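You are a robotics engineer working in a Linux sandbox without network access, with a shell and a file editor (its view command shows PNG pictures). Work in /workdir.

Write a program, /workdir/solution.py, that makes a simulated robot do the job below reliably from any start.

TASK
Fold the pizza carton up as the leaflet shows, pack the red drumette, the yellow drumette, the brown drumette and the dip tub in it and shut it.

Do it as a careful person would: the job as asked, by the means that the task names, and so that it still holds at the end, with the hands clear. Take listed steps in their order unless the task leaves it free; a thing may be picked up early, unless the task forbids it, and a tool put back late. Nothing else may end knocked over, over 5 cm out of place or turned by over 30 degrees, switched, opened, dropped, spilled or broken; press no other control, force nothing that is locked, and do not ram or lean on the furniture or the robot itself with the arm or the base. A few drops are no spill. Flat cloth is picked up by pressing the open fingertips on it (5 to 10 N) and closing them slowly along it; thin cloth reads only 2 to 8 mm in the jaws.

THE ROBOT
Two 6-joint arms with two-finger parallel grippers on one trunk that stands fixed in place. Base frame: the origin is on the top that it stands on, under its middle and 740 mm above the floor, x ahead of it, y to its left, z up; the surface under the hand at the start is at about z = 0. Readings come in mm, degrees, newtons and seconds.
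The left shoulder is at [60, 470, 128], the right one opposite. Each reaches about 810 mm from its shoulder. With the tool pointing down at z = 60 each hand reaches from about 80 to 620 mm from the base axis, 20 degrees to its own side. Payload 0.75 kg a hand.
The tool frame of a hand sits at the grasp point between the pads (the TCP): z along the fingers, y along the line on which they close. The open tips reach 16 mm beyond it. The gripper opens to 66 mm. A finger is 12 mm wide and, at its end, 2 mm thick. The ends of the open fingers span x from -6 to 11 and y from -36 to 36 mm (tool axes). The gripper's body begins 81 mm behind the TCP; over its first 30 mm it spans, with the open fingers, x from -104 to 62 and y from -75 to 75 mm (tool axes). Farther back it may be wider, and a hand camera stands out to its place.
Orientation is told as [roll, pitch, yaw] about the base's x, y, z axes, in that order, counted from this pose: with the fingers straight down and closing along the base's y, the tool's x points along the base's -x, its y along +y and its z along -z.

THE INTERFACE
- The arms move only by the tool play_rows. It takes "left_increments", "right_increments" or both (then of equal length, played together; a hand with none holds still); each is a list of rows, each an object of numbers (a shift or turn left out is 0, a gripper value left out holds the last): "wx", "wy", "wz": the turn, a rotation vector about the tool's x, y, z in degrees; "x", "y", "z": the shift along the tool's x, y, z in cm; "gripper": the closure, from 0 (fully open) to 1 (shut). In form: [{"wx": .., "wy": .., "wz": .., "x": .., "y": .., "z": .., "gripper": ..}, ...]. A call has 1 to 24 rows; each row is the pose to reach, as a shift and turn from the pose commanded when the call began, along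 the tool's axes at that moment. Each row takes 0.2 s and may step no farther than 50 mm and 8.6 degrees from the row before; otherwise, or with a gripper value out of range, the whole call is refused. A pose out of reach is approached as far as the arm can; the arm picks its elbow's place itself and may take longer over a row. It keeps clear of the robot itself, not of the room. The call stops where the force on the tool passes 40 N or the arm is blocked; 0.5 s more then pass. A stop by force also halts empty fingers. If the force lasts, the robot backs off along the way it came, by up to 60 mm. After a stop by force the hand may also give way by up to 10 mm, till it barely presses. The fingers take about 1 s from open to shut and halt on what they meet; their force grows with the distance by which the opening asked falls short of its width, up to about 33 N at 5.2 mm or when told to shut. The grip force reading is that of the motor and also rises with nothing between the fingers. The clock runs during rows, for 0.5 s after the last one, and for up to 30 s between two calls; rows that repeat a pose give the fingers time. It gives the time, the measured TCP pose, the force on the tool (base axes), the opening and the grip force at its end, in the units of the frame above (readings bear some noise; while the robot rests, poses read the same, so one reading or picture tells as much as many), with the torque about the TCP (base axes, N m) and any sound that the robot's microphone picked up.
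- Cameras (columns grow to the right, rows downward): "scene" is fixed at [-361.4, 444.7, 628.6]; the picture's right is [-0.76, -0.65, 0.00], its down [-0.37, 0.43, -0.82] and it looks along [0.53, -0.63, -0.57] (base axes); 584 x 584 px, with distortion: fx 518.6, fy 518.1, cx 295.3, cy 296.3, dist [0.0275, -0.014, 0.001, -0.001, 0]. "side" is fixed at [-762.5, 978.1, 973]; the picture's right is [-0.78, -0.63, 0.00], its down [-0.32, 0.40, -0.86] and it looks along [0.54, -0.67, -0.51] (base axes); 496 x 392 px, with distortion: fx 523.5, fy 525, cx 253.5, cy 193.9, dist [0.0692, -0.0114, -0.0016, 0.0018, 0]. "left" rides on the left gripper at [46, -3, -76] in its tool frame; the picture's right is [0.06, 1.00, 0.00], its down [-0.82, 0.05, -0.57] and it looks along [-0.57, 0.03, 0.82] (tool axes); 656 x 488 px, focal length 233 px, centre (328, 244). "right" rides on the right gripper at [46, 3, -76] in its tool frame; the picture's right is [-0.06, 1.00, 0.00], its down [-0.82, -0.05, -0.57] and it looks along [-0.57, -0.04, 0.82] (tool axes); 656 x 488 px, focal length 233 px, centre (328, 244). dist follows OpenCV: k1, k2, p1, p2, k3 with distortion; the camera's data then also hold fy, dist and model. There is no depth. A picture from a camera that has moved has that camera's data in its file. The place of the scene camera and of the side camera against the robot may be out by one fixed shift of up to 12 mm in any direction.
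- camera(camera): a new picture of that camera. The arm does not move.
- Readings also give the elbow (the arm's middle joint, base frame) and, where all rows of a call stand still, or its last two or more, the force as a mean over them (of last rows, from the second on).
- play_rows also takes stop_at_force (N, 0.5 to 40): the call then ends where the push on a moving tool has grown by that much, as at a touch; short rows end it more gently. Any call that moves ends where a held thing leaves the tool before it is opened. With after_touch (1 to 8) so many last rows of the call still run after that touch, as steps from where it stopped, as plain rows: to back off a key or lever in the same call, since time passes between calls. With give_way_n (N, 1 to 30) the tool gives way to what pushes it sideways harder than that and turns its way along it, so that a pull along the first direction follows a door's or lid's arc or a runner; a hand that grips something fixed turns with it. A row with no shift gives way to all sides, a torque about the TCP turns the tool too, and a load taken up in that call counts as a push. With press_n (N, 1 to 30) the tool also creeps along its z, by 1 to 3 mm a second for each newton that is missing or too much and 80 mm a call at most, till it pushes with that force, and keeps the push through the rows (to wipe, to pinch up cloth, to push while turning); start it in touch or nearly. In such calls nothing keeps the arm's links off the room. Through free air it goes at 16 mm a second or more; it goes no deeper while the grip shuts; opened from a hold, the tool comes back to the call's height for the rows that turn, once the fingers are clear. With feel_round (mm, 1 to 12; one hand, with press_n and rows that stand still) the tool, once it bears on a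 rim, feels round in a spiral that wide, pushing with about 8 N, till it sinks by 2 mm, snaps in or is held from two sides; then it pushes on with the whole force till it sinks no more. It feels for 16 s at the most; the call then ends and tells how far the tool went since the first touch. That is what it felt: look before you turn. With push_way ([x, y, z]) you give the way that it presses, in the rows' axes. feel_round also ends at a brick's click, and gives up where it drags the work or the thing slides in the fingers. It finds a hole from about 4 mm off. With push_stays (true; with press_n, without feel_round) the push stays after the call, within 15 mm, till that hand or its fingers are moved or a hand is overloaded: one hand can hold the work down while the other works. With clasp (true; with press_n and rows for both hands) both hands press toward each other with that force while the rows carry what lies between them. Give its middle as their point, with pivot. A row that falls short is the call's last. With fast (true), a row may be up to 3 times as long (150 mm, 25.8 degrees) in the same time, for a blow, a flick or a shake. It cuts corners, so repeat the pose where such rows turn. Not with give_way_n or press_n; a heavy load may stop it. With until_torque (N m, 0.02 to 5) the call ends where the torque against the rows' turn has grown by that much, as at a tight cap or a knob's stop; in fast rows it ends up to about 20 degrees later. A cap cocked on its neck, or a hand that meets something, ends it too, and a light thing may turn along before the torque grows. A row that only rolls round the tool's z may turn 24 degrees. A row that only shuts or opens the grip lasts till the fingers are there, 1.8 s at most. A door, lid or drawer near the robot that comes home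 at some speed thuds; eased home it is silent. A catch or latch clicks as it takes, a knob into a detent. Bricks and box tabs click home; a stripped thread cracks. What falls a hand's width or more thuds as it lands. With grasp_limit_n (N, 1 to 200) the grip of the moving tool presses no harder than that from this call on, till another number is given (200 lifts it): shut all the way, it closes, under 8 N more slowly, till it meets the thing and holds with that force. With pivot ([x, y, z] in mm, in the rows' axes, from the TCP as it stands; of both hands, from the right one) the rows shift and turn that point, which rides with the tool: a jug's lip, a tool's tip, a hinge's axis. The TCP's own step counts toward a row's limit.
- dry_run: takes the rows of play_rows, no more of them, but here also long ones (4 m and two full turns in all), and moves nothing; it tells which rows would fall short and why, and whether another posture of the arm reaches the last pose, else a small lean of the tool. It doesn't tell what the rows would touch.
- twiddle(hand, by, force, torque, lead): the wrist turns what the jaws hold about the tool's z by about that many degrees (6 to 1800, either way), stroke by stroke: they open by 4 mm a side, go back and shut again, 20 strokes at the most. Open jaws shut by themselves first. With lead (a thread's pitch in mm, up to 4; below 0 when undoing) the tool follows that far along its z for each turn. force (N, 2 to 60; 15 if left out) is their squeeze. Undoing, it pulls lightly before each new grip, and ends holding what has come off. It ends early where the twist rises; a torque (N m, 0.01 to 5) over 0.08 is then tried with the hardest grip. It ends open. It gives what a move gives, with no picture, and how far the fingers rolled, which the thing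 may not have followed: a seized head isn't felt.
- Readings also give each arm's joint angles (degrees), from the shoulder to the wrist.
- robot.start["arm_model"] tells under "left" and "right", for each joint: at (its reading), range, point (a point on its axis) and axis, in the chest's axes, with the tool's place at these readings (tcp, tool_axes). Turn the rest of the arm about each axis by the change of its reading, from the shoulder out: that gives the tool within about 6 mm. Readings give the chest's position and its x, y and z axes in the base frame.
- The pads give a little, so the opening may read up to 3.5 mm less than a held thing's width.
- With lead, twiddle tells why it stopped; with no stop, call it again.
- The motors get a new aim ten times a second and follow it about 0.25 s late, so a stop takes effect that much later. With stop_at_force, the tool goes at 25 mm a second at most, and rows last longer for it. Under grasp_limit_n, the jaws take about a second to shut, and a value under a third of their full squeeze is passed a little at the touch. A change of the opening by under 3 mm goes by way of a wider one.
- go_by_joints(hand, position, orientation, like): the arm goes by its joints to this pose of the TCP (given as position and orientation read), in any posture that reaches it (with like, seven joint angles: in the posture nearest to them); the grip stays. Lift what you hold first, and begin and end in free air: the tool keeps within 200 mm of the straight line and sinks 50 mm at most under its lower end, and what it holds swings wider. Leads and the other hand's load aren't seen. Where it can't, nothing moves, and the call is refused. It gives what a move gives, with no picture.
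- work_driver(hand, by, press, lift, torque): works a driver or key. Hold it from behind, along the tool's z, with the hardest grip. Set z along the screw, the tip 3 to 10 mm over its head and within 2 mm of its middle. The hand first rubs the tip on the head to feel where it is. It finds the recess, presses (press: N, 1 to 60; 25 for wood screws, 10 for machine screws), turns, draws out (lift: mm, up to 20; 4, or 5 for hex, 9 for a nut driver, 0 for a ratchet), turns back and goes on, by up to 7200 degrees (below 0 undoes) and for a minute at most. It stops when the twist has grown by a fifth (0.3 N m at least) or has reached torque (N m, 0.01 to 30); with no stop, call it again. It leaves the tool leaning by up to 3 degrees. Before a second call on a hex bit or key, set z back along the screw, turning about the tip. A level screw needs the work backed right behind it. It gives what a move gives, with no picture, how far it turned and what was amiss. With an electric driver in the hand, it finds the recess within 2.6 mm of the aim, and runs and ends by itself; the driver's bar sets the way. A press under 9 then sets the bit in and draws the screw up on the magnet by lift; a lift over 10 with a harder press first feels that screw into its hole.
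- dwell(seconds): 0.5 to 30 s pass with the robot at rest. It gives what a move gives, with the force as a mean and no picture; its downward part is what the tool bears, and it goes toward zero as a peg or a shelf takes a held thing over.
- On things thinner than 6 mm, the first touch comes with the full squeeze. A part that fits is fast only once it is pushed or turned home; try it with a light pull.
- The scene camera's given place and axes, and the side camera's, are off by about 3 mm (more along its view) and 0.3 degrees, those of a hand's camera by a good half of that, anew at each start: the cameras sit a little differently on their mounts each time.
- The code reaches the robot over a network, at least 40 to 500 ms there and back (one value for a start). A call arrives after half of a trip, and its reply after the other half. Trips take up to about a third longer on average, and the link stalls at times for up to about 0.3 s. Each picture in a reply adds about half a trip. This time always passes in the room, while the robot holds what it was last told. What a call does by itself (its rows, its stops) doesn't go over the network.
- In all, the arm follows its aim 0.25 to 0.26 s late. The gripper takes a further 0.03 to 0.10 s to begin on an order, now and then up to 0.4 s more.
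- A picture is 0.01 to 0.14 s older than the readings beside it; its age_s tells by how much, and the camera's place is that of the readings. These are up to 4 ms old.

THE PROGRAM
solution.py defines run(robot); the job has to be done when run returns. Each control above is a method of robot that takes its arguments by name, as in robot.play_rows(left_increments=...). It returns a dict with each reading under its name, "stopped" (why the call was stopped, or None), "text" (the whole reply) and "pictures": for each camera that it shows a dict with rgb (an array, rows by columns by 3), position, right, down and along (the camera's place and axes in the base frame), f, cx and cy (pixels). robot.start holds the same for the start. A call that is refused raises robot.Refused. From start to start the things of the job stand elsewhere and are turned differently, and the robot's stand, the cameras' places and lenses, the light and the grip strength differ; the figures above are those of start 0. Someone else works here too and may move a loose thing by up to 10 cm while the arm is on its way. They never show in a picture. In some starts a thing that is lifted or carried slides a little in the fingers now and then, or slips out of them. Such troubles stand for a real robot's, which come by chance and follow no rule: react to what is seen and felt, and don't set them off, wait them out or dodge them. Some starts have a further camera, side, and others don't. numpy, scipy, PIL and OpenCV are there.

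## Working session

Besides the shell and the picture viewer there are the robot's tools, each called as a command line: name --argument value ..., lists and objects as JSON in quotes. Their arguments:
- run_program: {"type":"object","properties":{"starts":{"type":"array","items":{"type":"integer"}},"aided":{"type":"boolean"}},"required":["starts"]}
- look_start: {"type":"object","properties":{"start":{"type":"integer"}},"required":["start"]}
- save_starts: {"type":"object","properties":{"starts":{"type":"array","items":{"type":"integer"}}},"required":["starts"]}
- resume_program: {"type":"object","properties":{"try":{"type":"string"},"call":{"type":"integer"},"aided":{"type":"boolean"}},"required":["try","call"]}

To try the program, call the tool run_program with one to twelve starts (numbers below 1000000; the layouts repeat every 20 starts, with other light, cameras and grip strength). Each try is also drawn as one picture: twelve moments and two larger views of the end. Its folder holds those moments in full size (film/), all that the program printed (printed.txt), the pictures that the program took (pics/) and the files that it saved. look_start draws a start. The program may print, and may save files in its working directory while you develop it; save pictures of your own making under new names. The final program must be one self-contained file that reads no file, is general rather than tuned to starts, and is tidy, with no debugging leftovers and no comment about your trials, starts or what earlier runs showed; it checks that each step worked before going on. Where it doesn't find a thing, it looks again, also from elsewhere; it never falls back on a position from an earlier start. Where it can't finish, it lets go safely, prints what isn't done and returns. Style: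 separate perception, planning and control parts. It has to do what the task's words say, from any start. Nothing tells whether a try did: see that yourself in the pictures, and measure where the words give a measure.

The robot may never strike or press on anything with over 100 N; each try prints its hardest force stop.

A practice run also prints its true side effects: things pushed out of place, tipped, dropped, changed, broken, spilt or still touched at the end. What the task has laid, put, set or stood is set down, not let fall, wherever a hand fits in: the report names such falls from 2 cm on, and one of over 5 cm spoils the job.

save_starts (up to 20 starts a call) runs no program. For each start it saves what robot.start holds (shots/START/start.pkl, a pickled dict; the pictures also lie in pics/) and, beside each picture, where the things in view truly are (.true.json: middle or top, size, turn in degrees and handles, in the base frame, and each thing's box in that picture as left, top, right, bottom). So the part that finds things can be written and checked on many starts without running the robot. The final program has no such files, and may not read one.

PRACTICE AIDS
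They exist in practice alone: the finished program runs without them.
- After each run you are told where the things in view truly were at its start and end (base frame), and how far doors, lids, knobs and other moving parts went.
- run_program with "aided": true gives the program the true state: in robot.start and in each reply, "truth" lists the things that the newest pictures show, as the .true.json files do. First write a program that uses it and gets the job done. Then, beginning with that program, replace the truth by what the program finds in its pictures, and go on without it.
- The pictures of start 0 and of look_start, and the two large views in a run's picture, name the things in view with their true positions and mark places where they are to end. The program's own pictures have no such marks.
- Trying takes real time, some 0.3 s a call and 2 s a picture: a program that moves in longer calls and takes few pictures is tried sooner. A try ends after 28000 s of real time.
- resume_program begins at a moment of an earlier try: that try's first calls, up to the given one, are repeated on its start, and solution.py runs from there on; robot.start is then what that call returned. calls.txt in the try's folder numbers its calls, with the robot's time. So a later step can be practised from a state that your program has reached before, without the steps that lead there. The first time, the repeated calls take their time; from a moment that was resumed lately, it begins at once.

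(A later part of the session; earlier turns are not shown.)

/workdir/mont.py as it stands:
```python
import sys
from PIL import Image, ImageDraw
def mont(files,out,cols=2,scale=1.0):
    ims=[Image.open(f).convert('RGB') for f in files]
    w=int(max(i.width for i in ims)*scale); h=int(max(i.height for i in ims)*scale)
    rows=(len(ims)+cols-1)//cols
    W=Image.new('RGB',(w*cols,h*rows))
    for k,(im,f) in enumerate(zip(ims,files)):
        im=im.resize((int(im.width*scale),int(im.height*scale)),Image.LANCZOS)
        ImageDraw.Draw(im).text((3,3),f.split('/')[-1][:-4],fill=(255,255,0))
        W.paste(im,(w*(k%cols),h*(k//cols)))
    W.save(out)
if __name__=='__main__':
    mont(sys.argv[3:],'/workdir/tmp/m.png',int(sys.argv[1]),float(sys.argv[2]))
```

View /workdir/tmp/a.png

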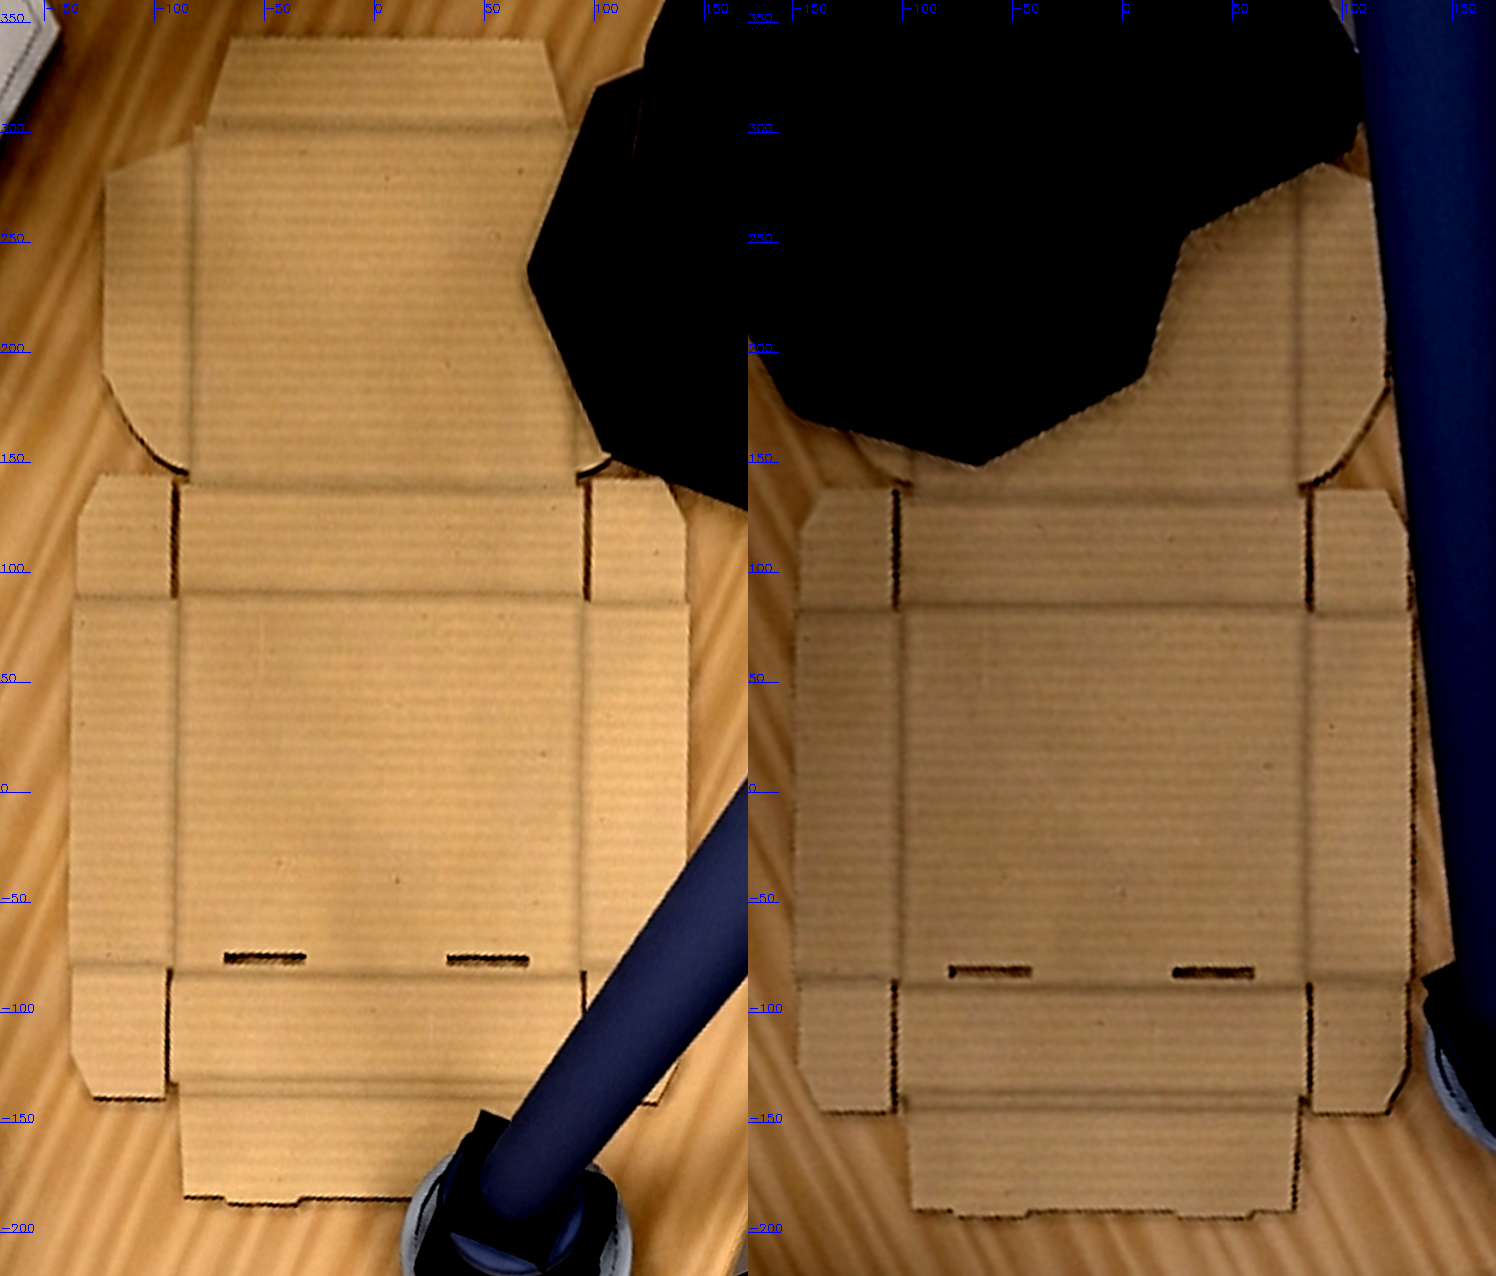

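```bash
cd /workdir && mkdir -p src exp && cat > src/devlib.py <<'EOF'
import numpy as np, json
from scipy.spatial.transform import Rotation as Rot
R0=np.diag([-1.,1.,-1.])
def ori2R(o): return Rot.from_euler('xyz',o,degrees=True).as_matrix()@R0
def R2ori(R): return Rot.from_matrix(R@R0).as_euler('xyz',degrees=True)
def rot(ax,deg):
    ax=np.array(ax,float); return Rot.from_rotvec(ax/np.linalg.norm(ax)*deg,degrees=True).as_matrix()
def Rz(d): return rot([0,0,1],d)
def f1(v): return '['+' '.join(f'{x:.1f}' for x in v)+']'
LOG=open('log.txt','w')
def log(*a): print(*a,file=LOG,flush=True)
SHORT={'left side':'LS','right side':'RS','left front ear':'LFE','right front ear':'RFE','left back ear':'LBE','right back ear':'RBE','front wall':'FW','wall top':'WT','inner wall':'IW','back wall':'BW','lid':'LID','lid flap':'FL','left lid wing':'LW','right lid wing':'RW'}
class Bot:
    def __init__(s,robot,cmd=None):
        s.r=robot; s.last=robot.start; s.th={}; s.n=0
        s.cmd={h:[np.array(s.last[h+'_position']),ori2R(s.last[h+'_orientation']),1-s.last[h+'_opening']/66] for h in('left','right')}
        for h in s.cmd: s.cmd[h][2]=float(np.clip(s.cmd[h][2],0,1))
        s.note(s.last)
    def note(s,r):
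        s.last=r; s.now={}
        for t in r.get('truth') or []: s.th[t['name']]=t; s.now[t['name']]=t
    def tr(s):
        o=''
        t=s.now.get('pizza carton')
        if t: o+=f"C{[int(x) for x in t['centre']]} y{t['yaw']:.0f} t{t['tilt']} "
        for k,v in SHORT.items():
            t=s.now.get('pizza carton '+k)
            if t and abs(t['now'])>0.5: o+=f"{v}{t['now']:.0f} "
        return o
    def pos(s,h): return np.array(s.last[h+'_position'])
    def R(s,h): return ori2R(s.last[h+'_orientation'])
    def frame(s):
        t=s.th['pizza carton']; return np.array([t['centre'][0],t['centre'][1],0.]),t['yaw']
    def cam(s,c):
        r=s.r.camera(camera=c); s.n+=1; s.note(r); log(s.n,'cam',c,s.tr()); return r['pictures'][c]
    def path(s,h,wps,step=30,astep=8):
        p,R,g=s.cmd[h]; out=[]
        for w in wps:
            p1=p if w[0] is None else np.array(w[0],float); R1=R if w[1] is None else w[1]; g1=g if len(w)<3 or w[2] is None else w[2]
            st=w[3] if len(w)>3 else step
            rv=Rot.from_matrix(R.T@R1).as_rotvec(degrees=True)
            n=int(max(1,np.ceil(np.linalg.norm(p1-p)/st-1e-6),np.ceil(np.linalg.norm(rv)/astep)))
            for i in range(1,n+1):
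                out.append((p+(p1-p)*i/n,R@Rot.from_rotvec(rv*i/n,degrees=True).as_matrix(),g+(g1-g)*i/n))
            p,R,g=p1,R1,g1
        return out
    def go(s,tag='',step=30,left=None,right=None,**opt):
        P={h:s.path(h,w,step) for h,w in(('left',left),('right',right)) if w}
        n=max(map(len,P.values()))
        for h in P: P[h]+=[P[h][-1]]*(n-len(P[h]))
        for i in range(0,n,24):
            a={}
            for h in P:
                p0,Ra,_=s.cmd[h]
                a[h+'_increments']=[dict(zip(('wx','wy','wz','x','y','z','gripper'),map(float,np.r_[Rot.from_matrix(Ra.T@R).as_rotvec(degrees=True),Ra.T@(p-p0)/10,g]))) for p,R,g in P[h][i:i+24]]
            r=s.r.play_rows(**a,**opt); s.n+=1; s.note(r)
            for h in P: s.cmd[h]=list(P[h][i:i+24][-1])
            o=f'{s.n} {tag}'
            for h in P:
                o+=f" {h[0].upper()}{f1(s.pos(h))} e{f1(s.pos(h)-s.cmd[h][0])} r{f1(Rot.from_matrix(s.R(h)@s.cmd[h][1].T).as_rotvec(degrees=True))} F{f1(r[h+'_wrist_force'])} o{r[h+'_opening']}"
            extra={k:v for k,v in r.items() if k not in('text','truth','pictures','time_s') and not k.startswith(('left_','right_','chest','left joints','right joints')) and v}
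            log(o,s.tr(),extra or '')
            if r['stopped']:
                log(r['text'][:400].split('left_position')[0])
                for h in P: s.cmd[h][:2]=[s.pos(h),s.R(h)]
                break
        return r
EOF
cat > mk.sh <<'EOF'
#!/bin/bash
cd /workdir; cat "$@" > solution.py; python3 -m py_compile solution.py
EOF
chmod +x mk.sh
cat > exp/e1.py <<'EOF'
def run(robot):
    b=Bot(robot); c,yaw=b.frame()
    W=lambda x,y,z: c+Rz(yaw)@np.array([x,y,z],float)
    R=ori2R([0,0,0])
    b.go('above',right=[(W(0,0,200),R,1)])
    b.cam('right')
    b.go('down',right=[(W(0,0,40),R,1)])
    b.cam('right'); b.cam('scene')
    for z in (30,25,20,17,14,11,8,5):
        b.go(f'z{z}',right=[(W(0,0,z),R,1),(None,None)])
    b.cam('right'); b.cam('scene')
    b.go('drag',right=[(W(0,0,5)+[30,0,0],R,1,5)])
    b.cam('scene')
    b.go('drag',right=[(W(0,0,5)+[30,-40,0],R,1,5)])
    b.cam('scene')
    b.go('drag',right=[(W(0,0,5)+[-20,-40,0],R,1,5)])
    b.cam('scene')
    b.go('drag',right=[(W(0,0,5)+[-70,-40,0],R,1,5)])
    b.cam('scene')
    b.go('drag',right=[(W(0,0,5)+[-70,40,0],R,1,5)])
    b.cam('scene')
EOF
./mk.sh src/devlib.py exp/e1.py
```

```text
(no output)
```

run_program --starts '[17]' --aided true

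```text
start 17: the program ran to its end; ended at 30 s after 25 calls; force stops 5, the hardest at 44 N; side effects: wing box is still touched; picture: runs/003_start17/film.png
truly, at the start (base frame, mm): pizza carton middle [142.0, -191.0, 2.0], turned -159.0 degrees; red drumette middle [309.0, 193.0, 18.0], turned -4.0 degrees; pizza carton inside top [143.0, -193.0, 3.0], turned -159.0 degrees; yellow drumette middle [309.0, 130.0, 19.0], turned 178.0 degrees; brown drumette middle [310.0, 70.0, 18.0], turned 4.0 degrees; dip tub middle [354.0, -98.0, 17.0], turned -83.0 degrees; leaflet middle [525.0, -262.0, 133.0], turned -99.0 degrees; oblong dish middle [310.0, 131.0, 6.0], turned 0.0 degrees; pizza carton left back ear middle [289.0, -254.0, 2.0], turned to 0.0 degrees (shut 90.0, open 0.0); pizza carton left side middle [251.0, -150.0, 2.0], turned to 0.0 degrees (shut 90.0, open 0.0); pizza carton left lid wing middle [319.0, -359.0, 2.0], turned to 0.0 degrees (shut 90.0, open 0.0); pizza carton left front ear middle [211.0, -45.0, 2.0], turned to -0.0 degrees (shut 90.0, open 0.0); pizza carton back wall middle [181.0, -295.0, 2.0], turned to -0.0 degrees (shut 90.0, open 0.0); pizza carton lid middle [219.0, -394.0, 2.0], turned to 0.0 degrees (shut 90.0, open 0.0); pizza carton inner wall middle [84.0, -37.0, 2.0], turned to 0.0 degrees (shut 90.0, open 0.0); pizza carton wall top middle [94.0, -62.0, 2.0], turned to -0.0 degrees (shut 90.0, open 0.0)
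truly, at the end (base frame, mm): pizza carton middle [91.0, -171.0, 2.0], turned -157.0 degrees; red drumette middle [309.0, 193.0, 18.0], turned -4.0 degrees; pizza carton inside top [91.0, -172.0, 3.0], turned -157.0 degrees; yellow drumette middle [309.0, 130.0, 19.0], turned 178.0 degrees; brown drumette middle [310.0, 70.0, 18.0], turned 4.0 degrees; dip tub middle [354.0, -98.0, 17.0], turned -83.0 degrees; pizza carton front wall middle [48.0, -69.0, 2.0], turned to 0.0 degrees (shut 90.0, open 0.0); pizza carton back wall middle [134.0, -273.0, 2.0], turned to 0.1 degrees (shut 90.0, open 0.0); pizza carton left side middle [197.0, -126.0, 2.0], turned to 0.2 degrees (shut 90.0, open 0.0); pizza carton right side middle [-16.0, -216.0, 2.0], turned to 0.2 degrees (shut 90.0, open 0.0); pizza carton wall top middle [37.0, -44.0, 2.0], turned to 0.0 degrees (shut 90.0, open 0.0); pizza carton left front ear middle [154.0, -23.0, 2.0], turned to 0.0 degrees (shut 90.0, open 0.0); pizza carton left back ear middle [240.0, -228.0, 2.0], turned to 0.2 degrees (shut 90.0, open 0.0); pizza carton right front ear middle [-59.0, -112.0, 2.0], turned to 0.1 degrees (shut 90.0, open 0.0); pizza carton right back ear middle [27.0, -317.0, 2.0], turned to 0.2 degrees (shut 90.0, open 0.0); pizza carton inner wall middle [27.0, -19.0, 2.0], turned to 0.0 degrees (shut 90.0, open 0.0)
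truly, parts that move: pizza carton left back ear turns from 90 (shut) to 0 (open) degrees: 0 at the start, 0 to 0.2 on the way, 0.2 at the end; pizza carton left side turns from 90 (shut) to 0 (open) degrees: 0 at the start, 0 to 0.2 on the way, 0.2 at the end; pizza carton left lid wing turns from 90 (shut) to 0 (open) degrees: 0 at the start, 0 to 0 on the way, 0 at the end; pizza carton left front ear turns from 90 (shut) to 0 (open) degrees: -0 at the start, -0 to -0 on the way, 0 at the end; pizza carton back wall turns from 90 (shut) to 0 (open) degrees: -0 at the start, -0 to 0.1 on the way, 0.1 at the end; pizza carton lid turns from 90 (shut) to 0 (open) degrees: 0 at the start, 0 to 0 on the way, 0 at the end; pizza carton inner wall turns from 90 (shut) to 0 (open) degrees: 0 at the start, 0 to 0 on the way, 0 at the end; pizza carton wall top turns from 90 (shut) to 0 (open) degrees: -0 at the start, -0 to -0 on the way, 0 at the end
```

```bash
cd /workdir && cat > last.sh <<'EOF'
#!/bin/bash
ls -d /workdir/runs/* | sort -t/ -k4 -n | tail -1
EOF
chmod +x last.sh; d=$(./last.sh); ls $d $d/pics | tr '\n' ' '; cat $d/log.txt
```

```text
/workdir/runs/003_start17: calls.txt film film.png log.txt pics printed.txt solution.py  /workdir/runs/003_start17/pics: 000_left.json 000_left.png 000_right.json 000_right.png 000_scene.json 000_scene.png 000_side.json 000_side.png 002_right.json 002_right.png 004_right.json 004_right.png 005_scene.json 005_scene.png 015_right.json 015_right.png 016_scene.json 016_scene.png 018_scene.json 018_scene.png 020_scene.json 020_scene.png 022_scene.json 022_scene.png 024_scene.json 024_scene.png 026_scene.json 026_scene.png 1 above R[143.9 -191.8 198.5] e[1.9 -0.8 -1.5] r[-0.8 -0.2 -0.0] F[0.6 3.5 1.1] o0.1 C[142, -191, 2] y-159 t0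  
2 cam right C[142, -191, 2] y-159 t0 
3 down R[144.5 -189.7 49.0] e[2.5 1.3 9.0] r[0.5 -0.6 -0.1] F[-0.1 1.9 2.1] o0.1 C[142, -191, 2] y-159 t0  
4 cam right C[142, -191, 2] y-159 t0 
5 cam scene C[142, -191, 2] y-159 t0 
6 z30 R[144.9 -190.1 36.6] e[2.9 0.9 6.6] r[0.5 -0.6 -0.1] F[0.9 1.2 1.6] o0.1 C[142, -191, 2] y-159 t0  
7 z25 R[144.9 -190.0 31.3] e[2.9 1.0 6.3] r[0.5 -0.6 -0.1] F[0.5 0.8 2.2] o0.1 C[142, -191, 2] y-159 t0  
8 z20 R[145.0 -190.0 25.3] e[3.0 1.0 5.3] r[0.5 -0.6 -0.1] F[0.1 0.0 1.7] o0.1 C[142, -191, 2] y-159 t0  
9 z17 R[145.4 -189.4 22.5] e[3.4 1.6 5.5] r[0.5 -0.6 -0.1] F[0.4 0.6 2.2] o0.1 C[142, -191, 2] y-159 t0  
10 z14 R[145.5 -188.7 19.7] e[3.5 2.3 5.7] r[0.5 -0.6 -0.1] F[-0.4 1.1 2.4] o0.1 C[142, -191, 2] y-159 t0  
11 z11 R[145.7 -188.9 18.8] e[3.7 2.1 7.8] r[0.6 -0.7 -0.1] F[-1.3 -3.1 18.4] o0.1 C[142, -191, 2] y-159 t0  
12 z8 R[145.7 -188.8 18.7] e[3.7 2.2 10.7] r[0.7 -0.7 -0.1] F[-1.8 -8.4 29.5] o0.1 C[142, -191, 2] y-159 t0  
13 z5 R[145.9 -188.7 19.2] e[3.9 2.3 14.2] r[0.9 -0.7 0.0] F[-0.6 -0.7 0.4] o0.5 C[143, -191, 2] y-159 t0  {'stopped': 'stopped in row 2 (right hand): the force on the tool passed its limit at 44 N (the readings are from after the stop); the commanded pose is now the measured one', 'stops so far': '1, the hardest at 44 N', 'stopped in row 2 (right hand)': 'the force on the tool passed its limit at 44 N (the readings are from after the stop); the commanded pose is now the measured one'}
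time_s: 14.1

14 cam right C[143, -191, 2] y-159 t0 
15 cam scene C[143, -191, 2] y-159 t0 
16 drag R[163.3 -184.9 19.2] e[-8.7 6.1 14.2] r[1.9 -0.2 0.5] F[1.0 -2.2 5.6] o0.0 C[157, -186, 2] y-160 t0  {'stopped': 'stopped in row 6 (right hand): the force on the tool passed its limit at 40 N (the readings are from after the stop); the commanded pose is now the measured one', 'stops so far': '2, the hardest at 44 N', 'stopped in row 6 (right hand)': 'the force on the tool passed its limit at 40 N (the readings are from after the stop); the commanded pose is now the measured one'}
time_s: 17.0

17 cam scene C[157, -186, 2] y-160 t0 
18 drag R[171.8 -213.9 19.2] e[-0.2 17.1 14.2] r[3.5 -0.8 -0.2] F[-3.5 13.0 23.5] o0.0 C[166, -213, 2] y-160 t0  {'stops so far': '2, the hardest at 44 N'}
19 cam scene C[166, -213, 2] y-160 t0 
20 drag R[165.6 -219.3 19.2] e[43.6 11.7 14.2] r[2.9 -1.8 -0.4] F[-1.3 -2.4 6.0] o0.0 C[160, -218, 2] y-160 t0  {'stopped': 'stopped in row 6 (right hand): the force on the tool passed its limit at 40 N (the readings are from after the stop); the commanded pose is now the measured one', 'stops so far': '3, the hardest at 44 N', 'stopped in row 6 (right hand)': 'the force on the tool passed its limit at 40 N (the readings are from after the stop); the commanded pose is now the measured one'}
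time_s: 22.1

21 cam scene C[160, -218, 2] y-160 t0 
22 drag R[108.1 -218.7 19.0] e[36.1 12.3 14.0] r[3.1 -2.2 -0.1] F[-1.4 -0.3 6.4] o0.0 C[109, -215, 2] y-158 t0  {'stopped': 'stopped in row 17 (right hand): the force on the tool passed its limit at 40 N (the readings are from after the stop); the commanded pose is now the measured one', 'stops so far': '4, the hardest at 44 N', 'stopped in row 17 (right hand)': 'the force on the tool passed its limit at 40 N (the readings are from after the stop); the commanded pose is now the measured one'}
time_s: 26.3

23 cam scene C[109, -215, 2] y-158 t0 
24 drag R[87.9 -169.9 18.9] e[15.9 -18.9 13.9] r[2.1 -1.2 0.3] F[0.0 -0.8 7.1] o0.2 C[91, -171, 2] y-157 t0  {'stopped': 'stopped in row 14 (right hand): the force on the tool passed its limit at 40 N (the readings are from after the stop); the commanded pose is now the measured one', 'stops so far': '5, the hardest at 44 N', 'stopped in row 14 (right hand)': 'the force on the tool passed its limit at 40 N (the readings are from after the stop); the commanded pose is now the measured one'}
time_s: 29.9

25 cam scene C[91, -171, 2] y-157 t0 
```

```bash
cd /workdir && d=$(./last.sh); python3 mont.py 2 1 $d/pics/002_right.png $d/pics/004_right.png $d/pics/016_scene.png $d/pics/026_scene.png
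```

```text
(no output)
```

View /workdir/tmp/m.png

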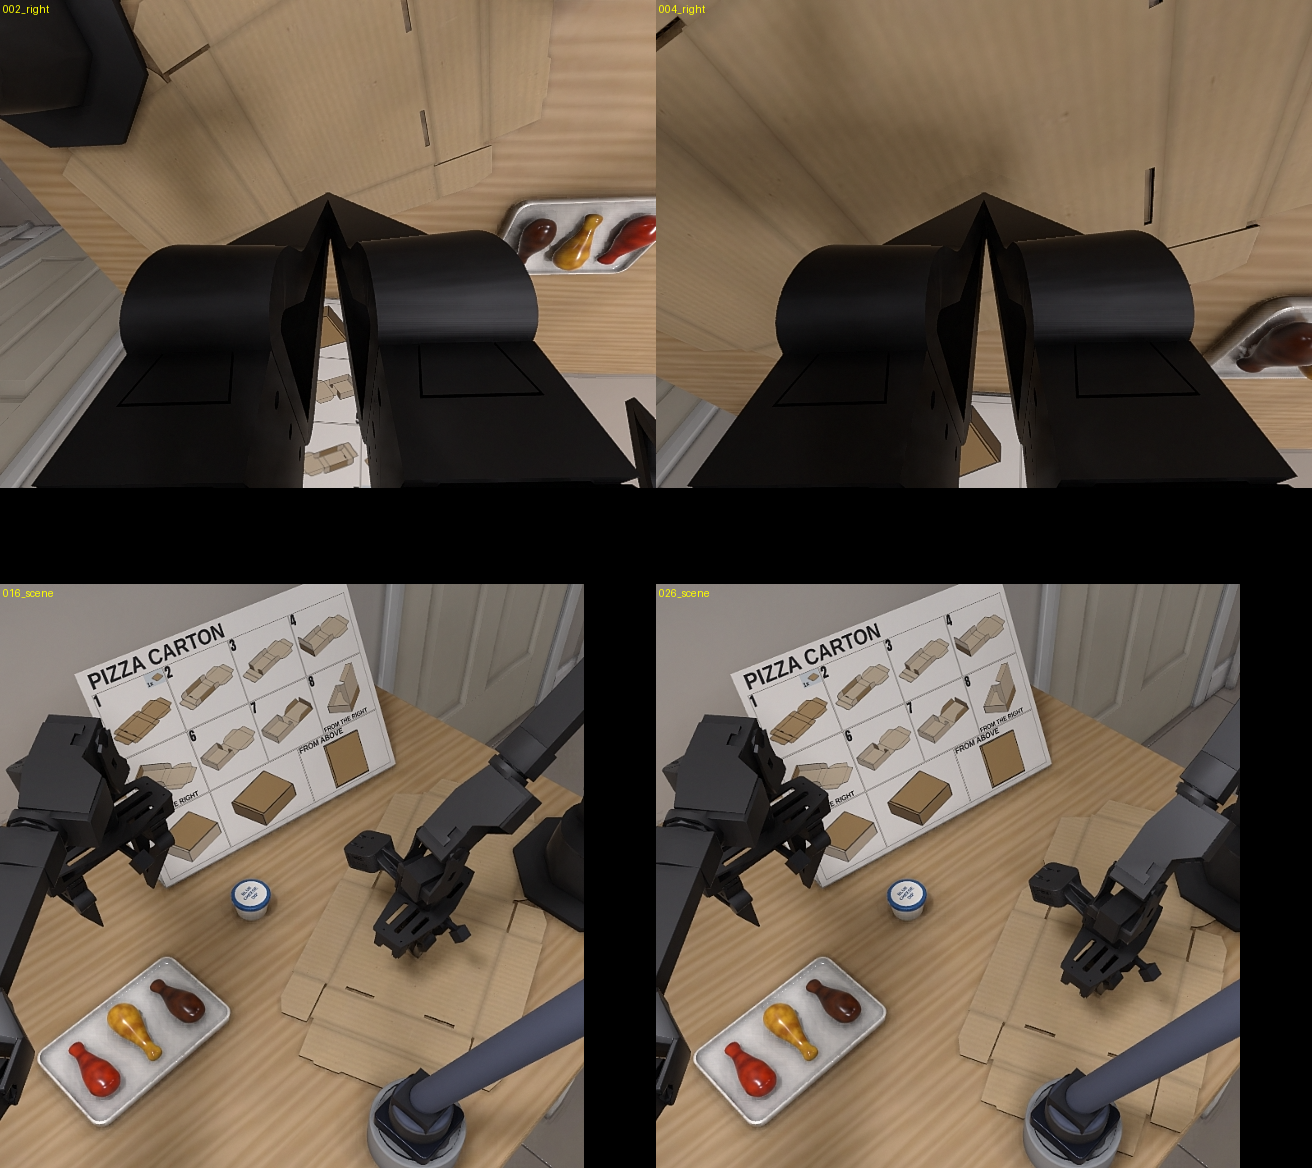

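```bash
cd /workdir && python3 -c "
import cv2,numpy as np
im=cv2.imread('runs/003_start17/pics/026_scene.png')
src=np.float32([[75,90],[341,-8],[395,179],[166,302]]); dst=np.float32([[0,0],[1300,0],[1300,920],[0,920]])
cv2.imwrite('tmp/a.png',cv2.warpPerspective(im,cv2.getPerspectiveTransform(src,dst),(1300,660),flags=cv2.INTER_LANCZOS4))"
cat > exp/e2.py <<'EOF'
def run(robot):
    b=Bot(robot); c,yaw=b.frame()
    W=lambda x,y,z: c+Rz(yaw)@np.array([x,y,z],float)
    # tool y along carton x
    R=Rz(yaw+180-90)@ori2R([0,0,0])
    b.go('above',right=[(W(-110,0,200),R,0)])
    b.cam('right')
    b.go('down',right=[(W(-115,0,40),R,0)])
    b.cam('right'); b.cam('scene')
    for z in (25,20,17,14,12):
        b.go(f'z{z}',right=[(W(-115,0,z),R,0),(None,None)])
    b.cam('right'); b.cam('scene')
    for g in (0.1,0.2,0.3,0.4,0.5,0.7):
        b.go(f'g{g}',right=[(None,None,g),(None,None)])
    b.cam('right'); b.cam('scene')
EOF
./mk.sh src/devlib.py exp/e2.py
```

```text
(no output)
```

View /workdir/tmp/a.png

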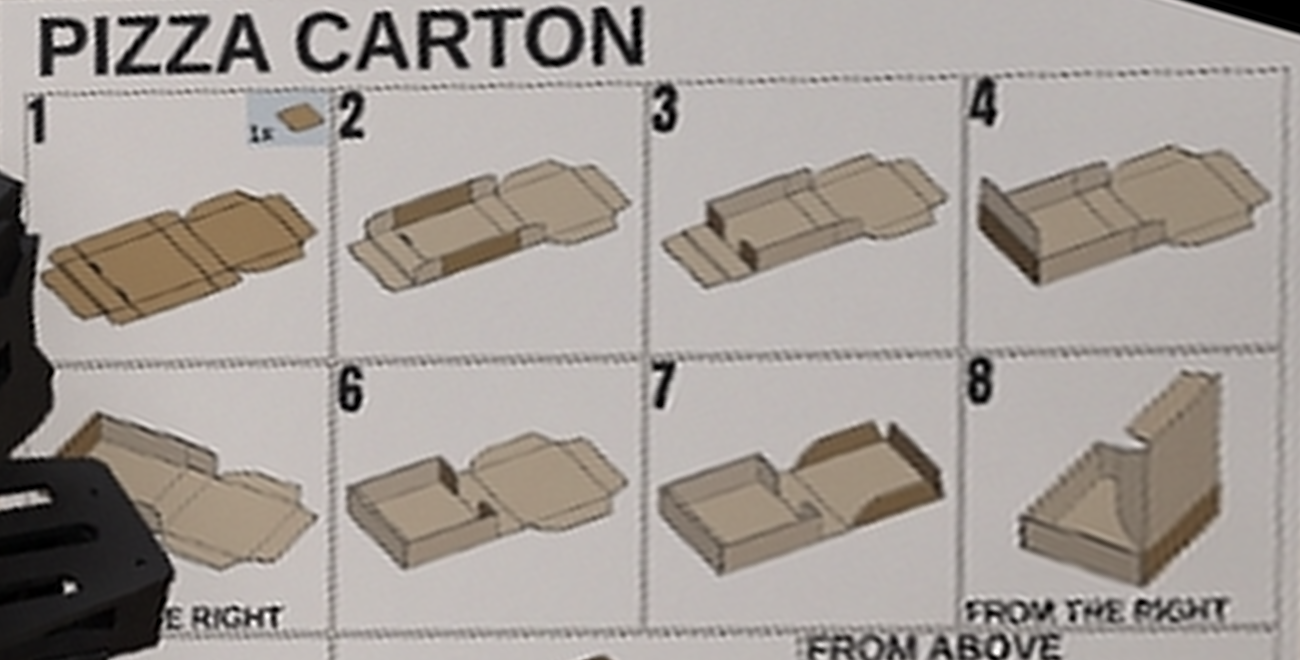

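run_program --starts '[17]' --aided true

```text
start 17: the program ran to its end; ended at 20 s after 20 calls; force stops 0; side effects: wing box is still touched; picture: runs/004_start17/film.png
truly, at the start (base frame, mm): pizza carton middle [142.0, -191.0, 2.0], turned -159.0 degrees; red drumette middle [309.0, 193.0, 18.0], turned -4.0 degrees; pizza carton inside top [143.0, -193.0, 3.0], turned -159.0 degrees; yellow drumette middle [309.0, 130.0, 19.0], turned 178.0 degrees; brown drumette middle [310.0, 70.0, 18.0], turned 4.0 degrees; dip tub middle [354.0, -98.0, 17.0], turned -83.0 degrees; leaflet middle [525.0, -262.0, 133.0], turned -99.0 degrees; oblong dish middle [310.0, 131.0, 6.0], turned 0.0 degrees; pizza carton left back ear middle [289.0, -254.0, 2.0], turned to 0.0 degrees (shut 90.0, open 0.0); pizza carton left side middle [251.0, -150.0, 2.0], turned to 0.0 degrees (shut 90.0, open 0.0); pizza carton left lid wing middle [319.0, -359.0, 2.0], turned to 0.0 degrees (shut 90.0, open 0.0); pizza carton left front ear middle [211.0, -45.0, 2.0], turned to -0.0 degrees (shut 90.0, open 0.0); pizza carton back wall middle [181.0, -295.0, 2.0], turned to -0.0 degrees (shut 90.0, open 0.0); pizza carton lid middle [219.0, -394.0, 2.0], turned to 0.0 degrees (shut 90.0, open 0.0); pizza carton inner wall middle [84.0, -37.0, 2.0], turned to 0.0 degrees (shut 90.0, open 0.0); pizza carton wall top middle [94.0, -62.0, 2.0], turned to -0.0 degrees (shut 90.0, open 0.0)
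truly, at the end (base frame, mm): pizza carton middle [159.0, -180.0, 2.0], turned -161.0 degrees; red drumette middle [309.0, 193.0, 18.0], turned -4.0 degrees; pizza carton inside top [160.0, -182.0, 3.0], turned -161.0 degrees; yellow drumette middle [309.0, 130.0, 19.0], turned 178.0 degrees; brown drumette middle [310.0, 70.0, 18.0], turned 4.0 degrees; dip tub middle [354.0, -98.0, 17.0], turned -83.0 degrees; pizza carton left side middle [268.0, -142.0, 2.0], turned to 0.1 degrees (shut 90.0, open 0.0); pizza carton left front ear middle [232.0, -36.0, 2.0], turned to 0.0 degrees (shut 90.0, open 0.0); pizza carton left back ear middle [304.0, -247.0, 2.0], turned to 0.1 degrees (shut 90.0, open 0.0); pizza carton front wall middle [123.0, -75.0, 2.0], turned to 0.0 degrees (shut 90.0, open 0.0); pizza carton back wall middle [195.0, -285.0, 2.0], turned to 0.0 degrees (shut 90.0, open 0.0); pizza carton wall top middle [114.0, -49.0, 2.0], turned to 0.0 degrees (shut 90.0, open 0.0); pizza carton inner wall middle [105.0, -24.0, 2.0], turned to 0.0 degrees (shut 90.0, open 0.0); oblong dish middle [310.0, 131.0, 6.0], turned 0.0 degrees; pizza carton right side middle [50.0, -218.0, 2.0], turned to 0.0 degrees (shut 90.0, open 0.0); pizza carton left lid wing middle [330.0, -353.0, 2.0], turned to 0.0 degrees (shut 90.0, open 0.0)
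truly, parts that move: pizza carton left back ear turns from 90 (shut) to 0 (open) degrees: 0 at the start, 0 to 0.1 on the way, 0.1 at the end; pizza carton left side turns from 90 (shut) to 0 (open) degrees: 0 at the start, 0 to 0.1 on the way, 0.1 at the end; pizza carton left lid wing turns from 90 (shut) to 0 (open) degrees: 0 at the start, 0 to 0 on the way, 0 at the end; pizza carton left front ear turns from 90 (shut) to 0 (open) degrees: -0 at the start, -0 to -0 on the way, 0 at the end; pizza carton back wall turns from 90 (shut) to 0 (open) degrees: -0 at the start, -0 to 0.1 on the way, 0 at the end; pizza carton lid turns from 90 (shut) to 0 (open) degrees: 0 at the start, 0 to 0 on the way, 0 at the end; pizza carton inner wall turns from 90 (shut) to 0 (open) degrees: 0 at the start, 0 to 0 on the way, 0 at the end; pizza carton wall top turns from 90 (shut) to 0 (open) degrees: -0 at the start, -0 to -0 on the way, 0 at the end
```

```bash
cd /workdir && d=$(./last.sh); cat $d/log.txt | cut -c1-200; python3 mont.py 3 0.7 $d/pics/00[2-9]_right.png $d/pics/0[1-9]*.png
```

```text
1 above R[247.2 -152.4 194.0] e[2.5 -0.8 -6.0] r[-1.1 0.3 0.1] F[2.2 4.0 1.0] o66.1 C[142, -191, 2] y-159 t0  
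2 cam right C[142, -191, 2] y-159 t0 
3 down R[251.1 -147.6 45.5] e[1.7 2.2 5.5] r[0.4 -0.6 -0.1] F[0.1 1.0 2.8] o66.1 C[142, -191, 2] y-159 t0  
4 cam right C[142, -191, 2] y-159 t0 
5 cam scene C[142, -191, 2] y-159 t0 
6 z25 R[251.4 -147.1 28.8] e[2.0 2.7 3.8] r[0.4 -0.6 -0.1] F[0.1 1.4 2.5] o66.1 C[142, -191, 2] y-159 t0  
7 z20 R[251.3 -147.6 24.9] e[1.9 2.2 4.9] r[0.4 -0.6 -0.1] F[0.6 1.0 2.0] o66.1 C[142, -191, 2] y-159 t0  
8 z17 R[251.5 -147.3 22.3] e[2.1 2.5 5.3] r[0.4 -0.6 -0.1] F[0.4 0.9 1.1] o66.1 C[142, -191, 2] y-159 t0  
9 z14 R[251.7 -147.2 20.2] e[2.3 2.6 6.2] r[0.4 -0.6 -0.1] F[0.1 0.6 6.5] o66.1 C[142, -191, 2] y-159 t0  
10 z12 R[251.8 -147.2 20.1] e[2.4 2.6 8.1] r[0.5 -0.5 -0.0] F[0.5 -0.3 15.8] o66.1 C[142, -191, 2] y-159 t0  
11 cam right C[142, -191, 2] y-159 t0 
12 cam scene C[142, -191, 2] y-159 t0 
13 g0.1 R[250.2 -147.4 20.0] e[0.8 2.4 8.0] r[0.6 -0.5 0.2] F[-2.5 -0.9 18.5] o59.6 C[144, -190, 2] y-159 t0  
14 g0.2 R[249.8 -147.2 19.9] e[0.4 2.6 7.9] r[0.7 -0.4 0.3] F[-1.5 -1.2 17.4] o53.2 C[146, -189, 2] y-160 t0  
15 g0.3 R[249.8 -147.1 19.9] e[0.4 2.7 7.9] r[0.7 -0.6 0.2] F[-4.0 -1.8 14.6] o47.0 C[149, -187, 2] y-160 t0  
16 g0.4 R[249.5 -146.9 19.8] e[0.1 2.9 7.8] r[0.7 -0.5 0.4] F[-3.2 -3.1 10.4] o40.4 C[151, -185, 2] y-160 t0  
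17 g0.5 R[249.4 -146.7 19.6] e[0.0 3.1 7.6] r[0.8 -0.5 0.3] F[-2.7 -0.1 12.4] o34.0 C[154, -183, 2] y-160 t0  
18 g0.7 R[249.6 -147.2 19.4] e[0.2 2.6 7.4] r[0.7 -0.6 0.1] F[-3.8 -2.7 7.1] o20.4 C[159, -180, 2] y-161 t0  
19 cam right C[159, -180, 2] y-161 t0 
20 cam scene C[159, -180, 2] y-161 t0 
```

View /workdir/tmp/m.png

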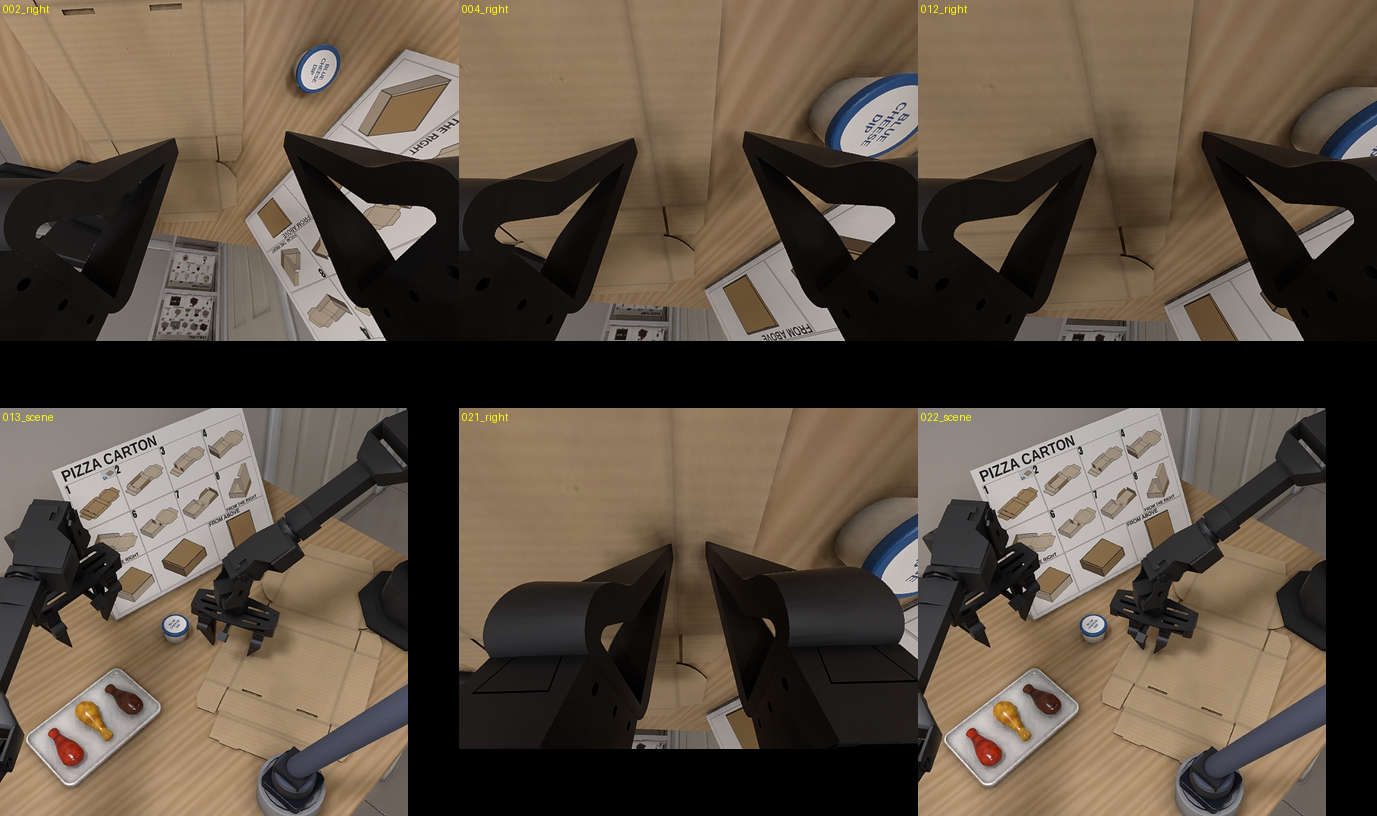

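```bash
cd /workdir && cat > exp/e3.py <<'EOF'
def run(robot):
    b=Bot(robot); c,yaw=b.frame()
    W=lambda x,y,z: c+Rz(yaw)@np.array([x,y,z],float)
    Rb=Rz(yaw+180-90)@ori2R([0,0,0])
    out=Rz(yaw)@np.array([-1,0,0.]); ax=np.cross(out,[0,0,1])  # +rotation raises the outer finger
    sg=np.sign(Rb[:,1]@out)
    def pose(tip,phi,w):
        R=rot(ax,phi)@Rb
        return (tip-R@np.array([0,-sg*w/2,16]),R,1-w/66)
    off=np.array([-2,-2.5,0])
    b.go('above',right=[(W(-110,0,200),Rb,0)])
    phi=-4.3
    b.go('down',right=[pose(W(-80,0,20)+off,phi,66)])
    b.cam('scene')
    for z in (5,0,-2,-4):
        b.go(f'z{z}',right=[pose(W(-80,0,z)+off,phi,66),(None,None)])
    b.cam('right')
    for w in (60,56):
        b.go(f'w{w}',right=[pose(W(-80,0,-4)+off,phi,w),(None,None)])
    b.cam('right')
    for phi in (0,5,10,15,20,25,30):
        b.go(f'phi{phi}',right=[pose(W(-80,0,-4)+off,phi,56-phi/10),(None,None)])
    b.cam('right'); b.cam('scene')
    b.go('open',right=[pose(W(-80,0,-4)+off,phi,66),(None,None)])
    b.go('wait',right=[(None,None)]*10)
    b.cam('right'); b.cam('scene')
EOF
./mk.sh src/devlib.py exp/e3.py
```

```text
(no output)
```

run_program --starts '[17]' --aided true

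```text
start 17: the program ran to its end; ended at 25 s after 24 calls; force stops 0; side effects: wing box is still touched; picture: runs/005_start17/film.png
truly, at the start (base frame, mm): pizza carton middle [142.0, -191.0, 2.0], turned -159.0 degrees; red drumette middle [309.0, 193.0, 18.0], turned -4.0 degrees; pizza carton inside top [143.0, -193.0, 3.0], turned -159.0 degrees; yellow drumette middle [309.0, 130.0, 19.0], turned 178.0 degrees; brown drumette middle [310.0, 70.0, 18.0], turned 4.0 degrees; dip tub middle [354.0, -98.0, 17.0], turned -83.0 degrees; leaflet middle [525.0, -262.0, 133.0], turned -99.0 degrees; oblong dish middle [310.0, 131.0, 6.0], turned 0.0 degrees; pizza carton left back ear middle [289.0, -254.0, 2.0], turned to 0.0 degrees (shut 90.0, open 0.0); pizza carton left side middle [251.0, -150.0, 2.0], turned to 0.0 degrees (shut 90.0, open 0.0); pizza carton left lid wing middle [319.0, -359.0, 2.0], turned to 0.0 degrees (shut 90.0, open 0.0); pizza carton left front ear middle [211.0, -45.0, 2.0], turned to -0.0 degrees (shut 90.0, open 0.0); pizza carton back wall middle [181.0, -295.0, 2.0], turned to -0.0 degrees (shut 90.0, open 0.0); pizza carton lid middle [219.0, -394.0, 2.0], turned to 0.0 degrees (shut 90.0, open 0.0); pizza carton inner wall middle [84.0, -37.0, 2.0], turned to 0.0 degrees (shut 90.0, open 0.0); pizza carton wall top middle [94.0, -62.0, 2.0], turned to -0.0 degrees (shut 90.0, open 0.0)
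truly, at the end (base frame, mm): pizza carton middle [144.0, -187.0, 2.0], turned -159.0 degrees; red drumette middle [309.0, 193.0, 18.0], turned -4.0 degrees; pizza carton inside top [144.0, -188.0, 3.0], turned -159.0 degrees; yellow drumette middle [309.0, 130.0, 19.0], turned 178.0 degrees; brown drumette middle [310.0, 70.0, 18.0], turned 4.0 degrees; dip tub middle [354.0, -98.0, 17.0], turned -83.0 degrees; pizza carton left side middle [252.0, -146.0, 2.0], turned to 1.4 degrees (shut 90.0, open 0.0); pizza carton left back ear middle [290.0, -249.0, 2.0], turned to 0.1 degrees (shut 90.0, open 0.0); pizza carton left front ear middle [212.0, -41.0, 2.0], turned to 0.0 degrees (shut 90.0, open 0.0); pizza carton back wall middle [183.0, -290.0, 2.0], turned to 0.1 degrees (shut 90.0, open 0.0); pizza carton front wall middle [104.0, -83.0, 2.0], turned to 0.1 degrees (shut 90.0, open 0.0); pizza carton wall top middle [95.0, -58.0, 2.0], turned to -0.0 degrees (shut 90.0, open 0.0); pizza carton inner wall middle [85.0, -32.0, 2.0], turned to -0.0 degrees (shut 90.0, open 0.0); oblong dish middle [310.0, 131.0, 6.0], turned 0.0 degrees; pizza carton right side middle [35.0, -228.0, 2.0], turned to -0.0 degrees (shut 90.0, open 0.0); pizza carton left lid wing middle [320.0, -355.0, 2.0], turned to 0.0 degrees (shut 90.0, open 0.0)
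truly, parts that move: pizza carton left back ear turns from 90 (shut) to 0 (open) degrees: 0 at the start, 0 to 0.1 on the way, 0.1 at the end; pizza carton left side turns from 90 (shut) to 0 (open) degrees: 0 at the start, 0 to 1.4 on the way, 1.4 at the end; pizza carton left lid wing turns from 90 (shut) to 0 (open) degrees: 0 at the start, 0 to 0 on the way, 0 at the end; pizza carton left front ear turns from 90 (shut) to 0 (open) degrees: -0 at the start, -0 to -0 on the way, 0 at the end; pizza carton back wall turns from 90 (shut) to 0 (open) degrees: -0 at the start, -0 to 0.1 on the way, 0.1 at the end; pizza carton lid turns from 90 (shut) to 0 (open) degrees: 0 at the start, 0 to 0 on the way, 0 at the end; pizza carton inner wall turns from 90 (shut) to 0 (open) degrees: 0 at the start, 0 to 0 on the way, -0 at the end; pizza carton wall top turns from 90 (shut) to 0 (open) degrees: -0 at the start, -0 to -0 on the way, -0 at the end
```

```bash
cd /workdir && d=$(./last.sh); cat $d/log.txt | cut -c1-200; python3 mont.py 3 0.7 $(ls $d/pics/*.png | tail -6)
```

```text
1 above R[247.1 -152.7 193.9] e[2.4 -1.1 -6.1] r[-1.1 0.3 0.2] F[2.2 4.0 1.0] o66.1 C[142, -191, 2] y-159 t0  
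2 down R[247.8 -150.8 38.2] e[1.3 1.8 4.7] r[0.6 -1.0 0.2] F[0.8 0.0 2.3] o66.1 C[142, -191, 2] y-159 t0  
3 cam scene C[142, -191, 2] y-159 t0 
4 z5 R[249.0 -149.7 22.2] e[2.5 2.9 3.7] r[0.4 -0.9 0.1] F[1.4 0.6 1.1] o66.1 C[142, -191, 2] y-159 t0  
5 z0 R[248.3 -150.1 18.4] e[1.8 2.5 4.9] r[0.4 -0.9 0.1] F[0.6 0.7 1.7] o66.1 C[142, -191, 2] y-159 t0  
6 z-2 R[248.3 -150.1 18.1] e[1.8 2.5 6.6] r[0.5 -0.9 0.2] F[1.7 0.7 12.3] o66.1 C[142, -191, 2] y-159 t0  
7 z-4 R[248.3 -150.0 18.0] e[1.8 2.6 8.5] r[0.5 -0.9 0.3] F[-0.1 -2.0 12.7] o66.1 C[142, -191, 2] y-159 t0  
8 cam right C[142, -191, 2] y-159 t0 
9 w60 R[247.4 -150.2 18.1] e[3.7 3.5 8.4] r[0.5 -0.8 0.3] F[1.5 1.7 16.3] o60.3 C[144, -190, 2] y-159 t0  
10 w56 R[246.4 -150.6 18.1] e[4.5 3.8 8.2] r[0.6 -0.7 0.3] F[2.1 2.4 14.8] o56.8 C[144, -190, 2] y-159 t0  
11 cam right C[144, -190, 2] y-159 t0 
12 phi0 R[245.0 -152.1 20.0] e[4.2 2.7 8.0] r[0.8 -0.7 0.1] F[1.3 0.0 14.7] o56.3 C[144, -190, 2] y-159 t0 LS1  
13 phi5 R[243.4 -153.4 21.9] e[4.2 2.0 7.5] r[0.5 -0.9 0.1] F[1.7 -0.8 14.7] o56.2 C[144, -190, 2] y-159 t0 LS1  
14 phi10 R[241.5 -155.1 23.8] e[4.1 1.0 7.3] r[0.3 -0.7 0.2] F[1.0 -1.8 14.1] o55.3 C[144, -190, 2] y-159 t0 LS1  
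15 phi15 R[239.9 -156.1 25.4] e[4.5 0.8 6.9] r[0.3 -0.7 0.1] F[-0.5 -1.8 14.2] o54.2 C[145, -189, 2] y-160 t0 LS1  
16 phi20 R[238.8 -156.6 26.5] e[5.5 1.1 6.2] r[0.1 -0.8 0.1] F[-0.8 -1.4 12.2] o54.1 C[145, -187, 2] y-160 t0 LS1  
17 phi25 R[237.2 -157.7 27.7] e[6.2 0.9 5.9] r[0.1 -1.1 -0.1] F[-1.1 -2.5 12.7] o54.1 C[146, -186, 2] y-160 t0 LS1  
18 phi30 R[236.7 -158.5 28.2] e[8.1 1.0 5.1] r[-1.0 1.7 -0.0] F[1.3 3.0 4.8] o52.8 C[146, -186, 2] y-160 t0 LS1  {'right hand out of reach, approached as far as the arm can': 'row 1 (row 1: joint 6 at
19 cam right C[146, -186, 2] y-160 t0 LS1 
20 cam scene C[146, -186, 2] y-160 t0 LS1 
21 open R[238.6 -157.1 31.2] e[4.7 0.4 4.8] r[-0.6 1.9 0.1] F[-1.0 0.4 4.8] o65.2 C[144, -187, 2] y-159 t0 LS1  
22 wait R[238.7 -157.0 31.4] e[4.8 0.5 5.0] r[-0.7 2.0 0.2] F[-0.5 -1.0 4.3] o65.3 C[144, -187, 2] y-159 t0 LS1  
23 cam right C[144, -187, 2] y-159 t0 LS1 
24 cam scene C[144, -187, 2] y-159 t0 LS1 
```

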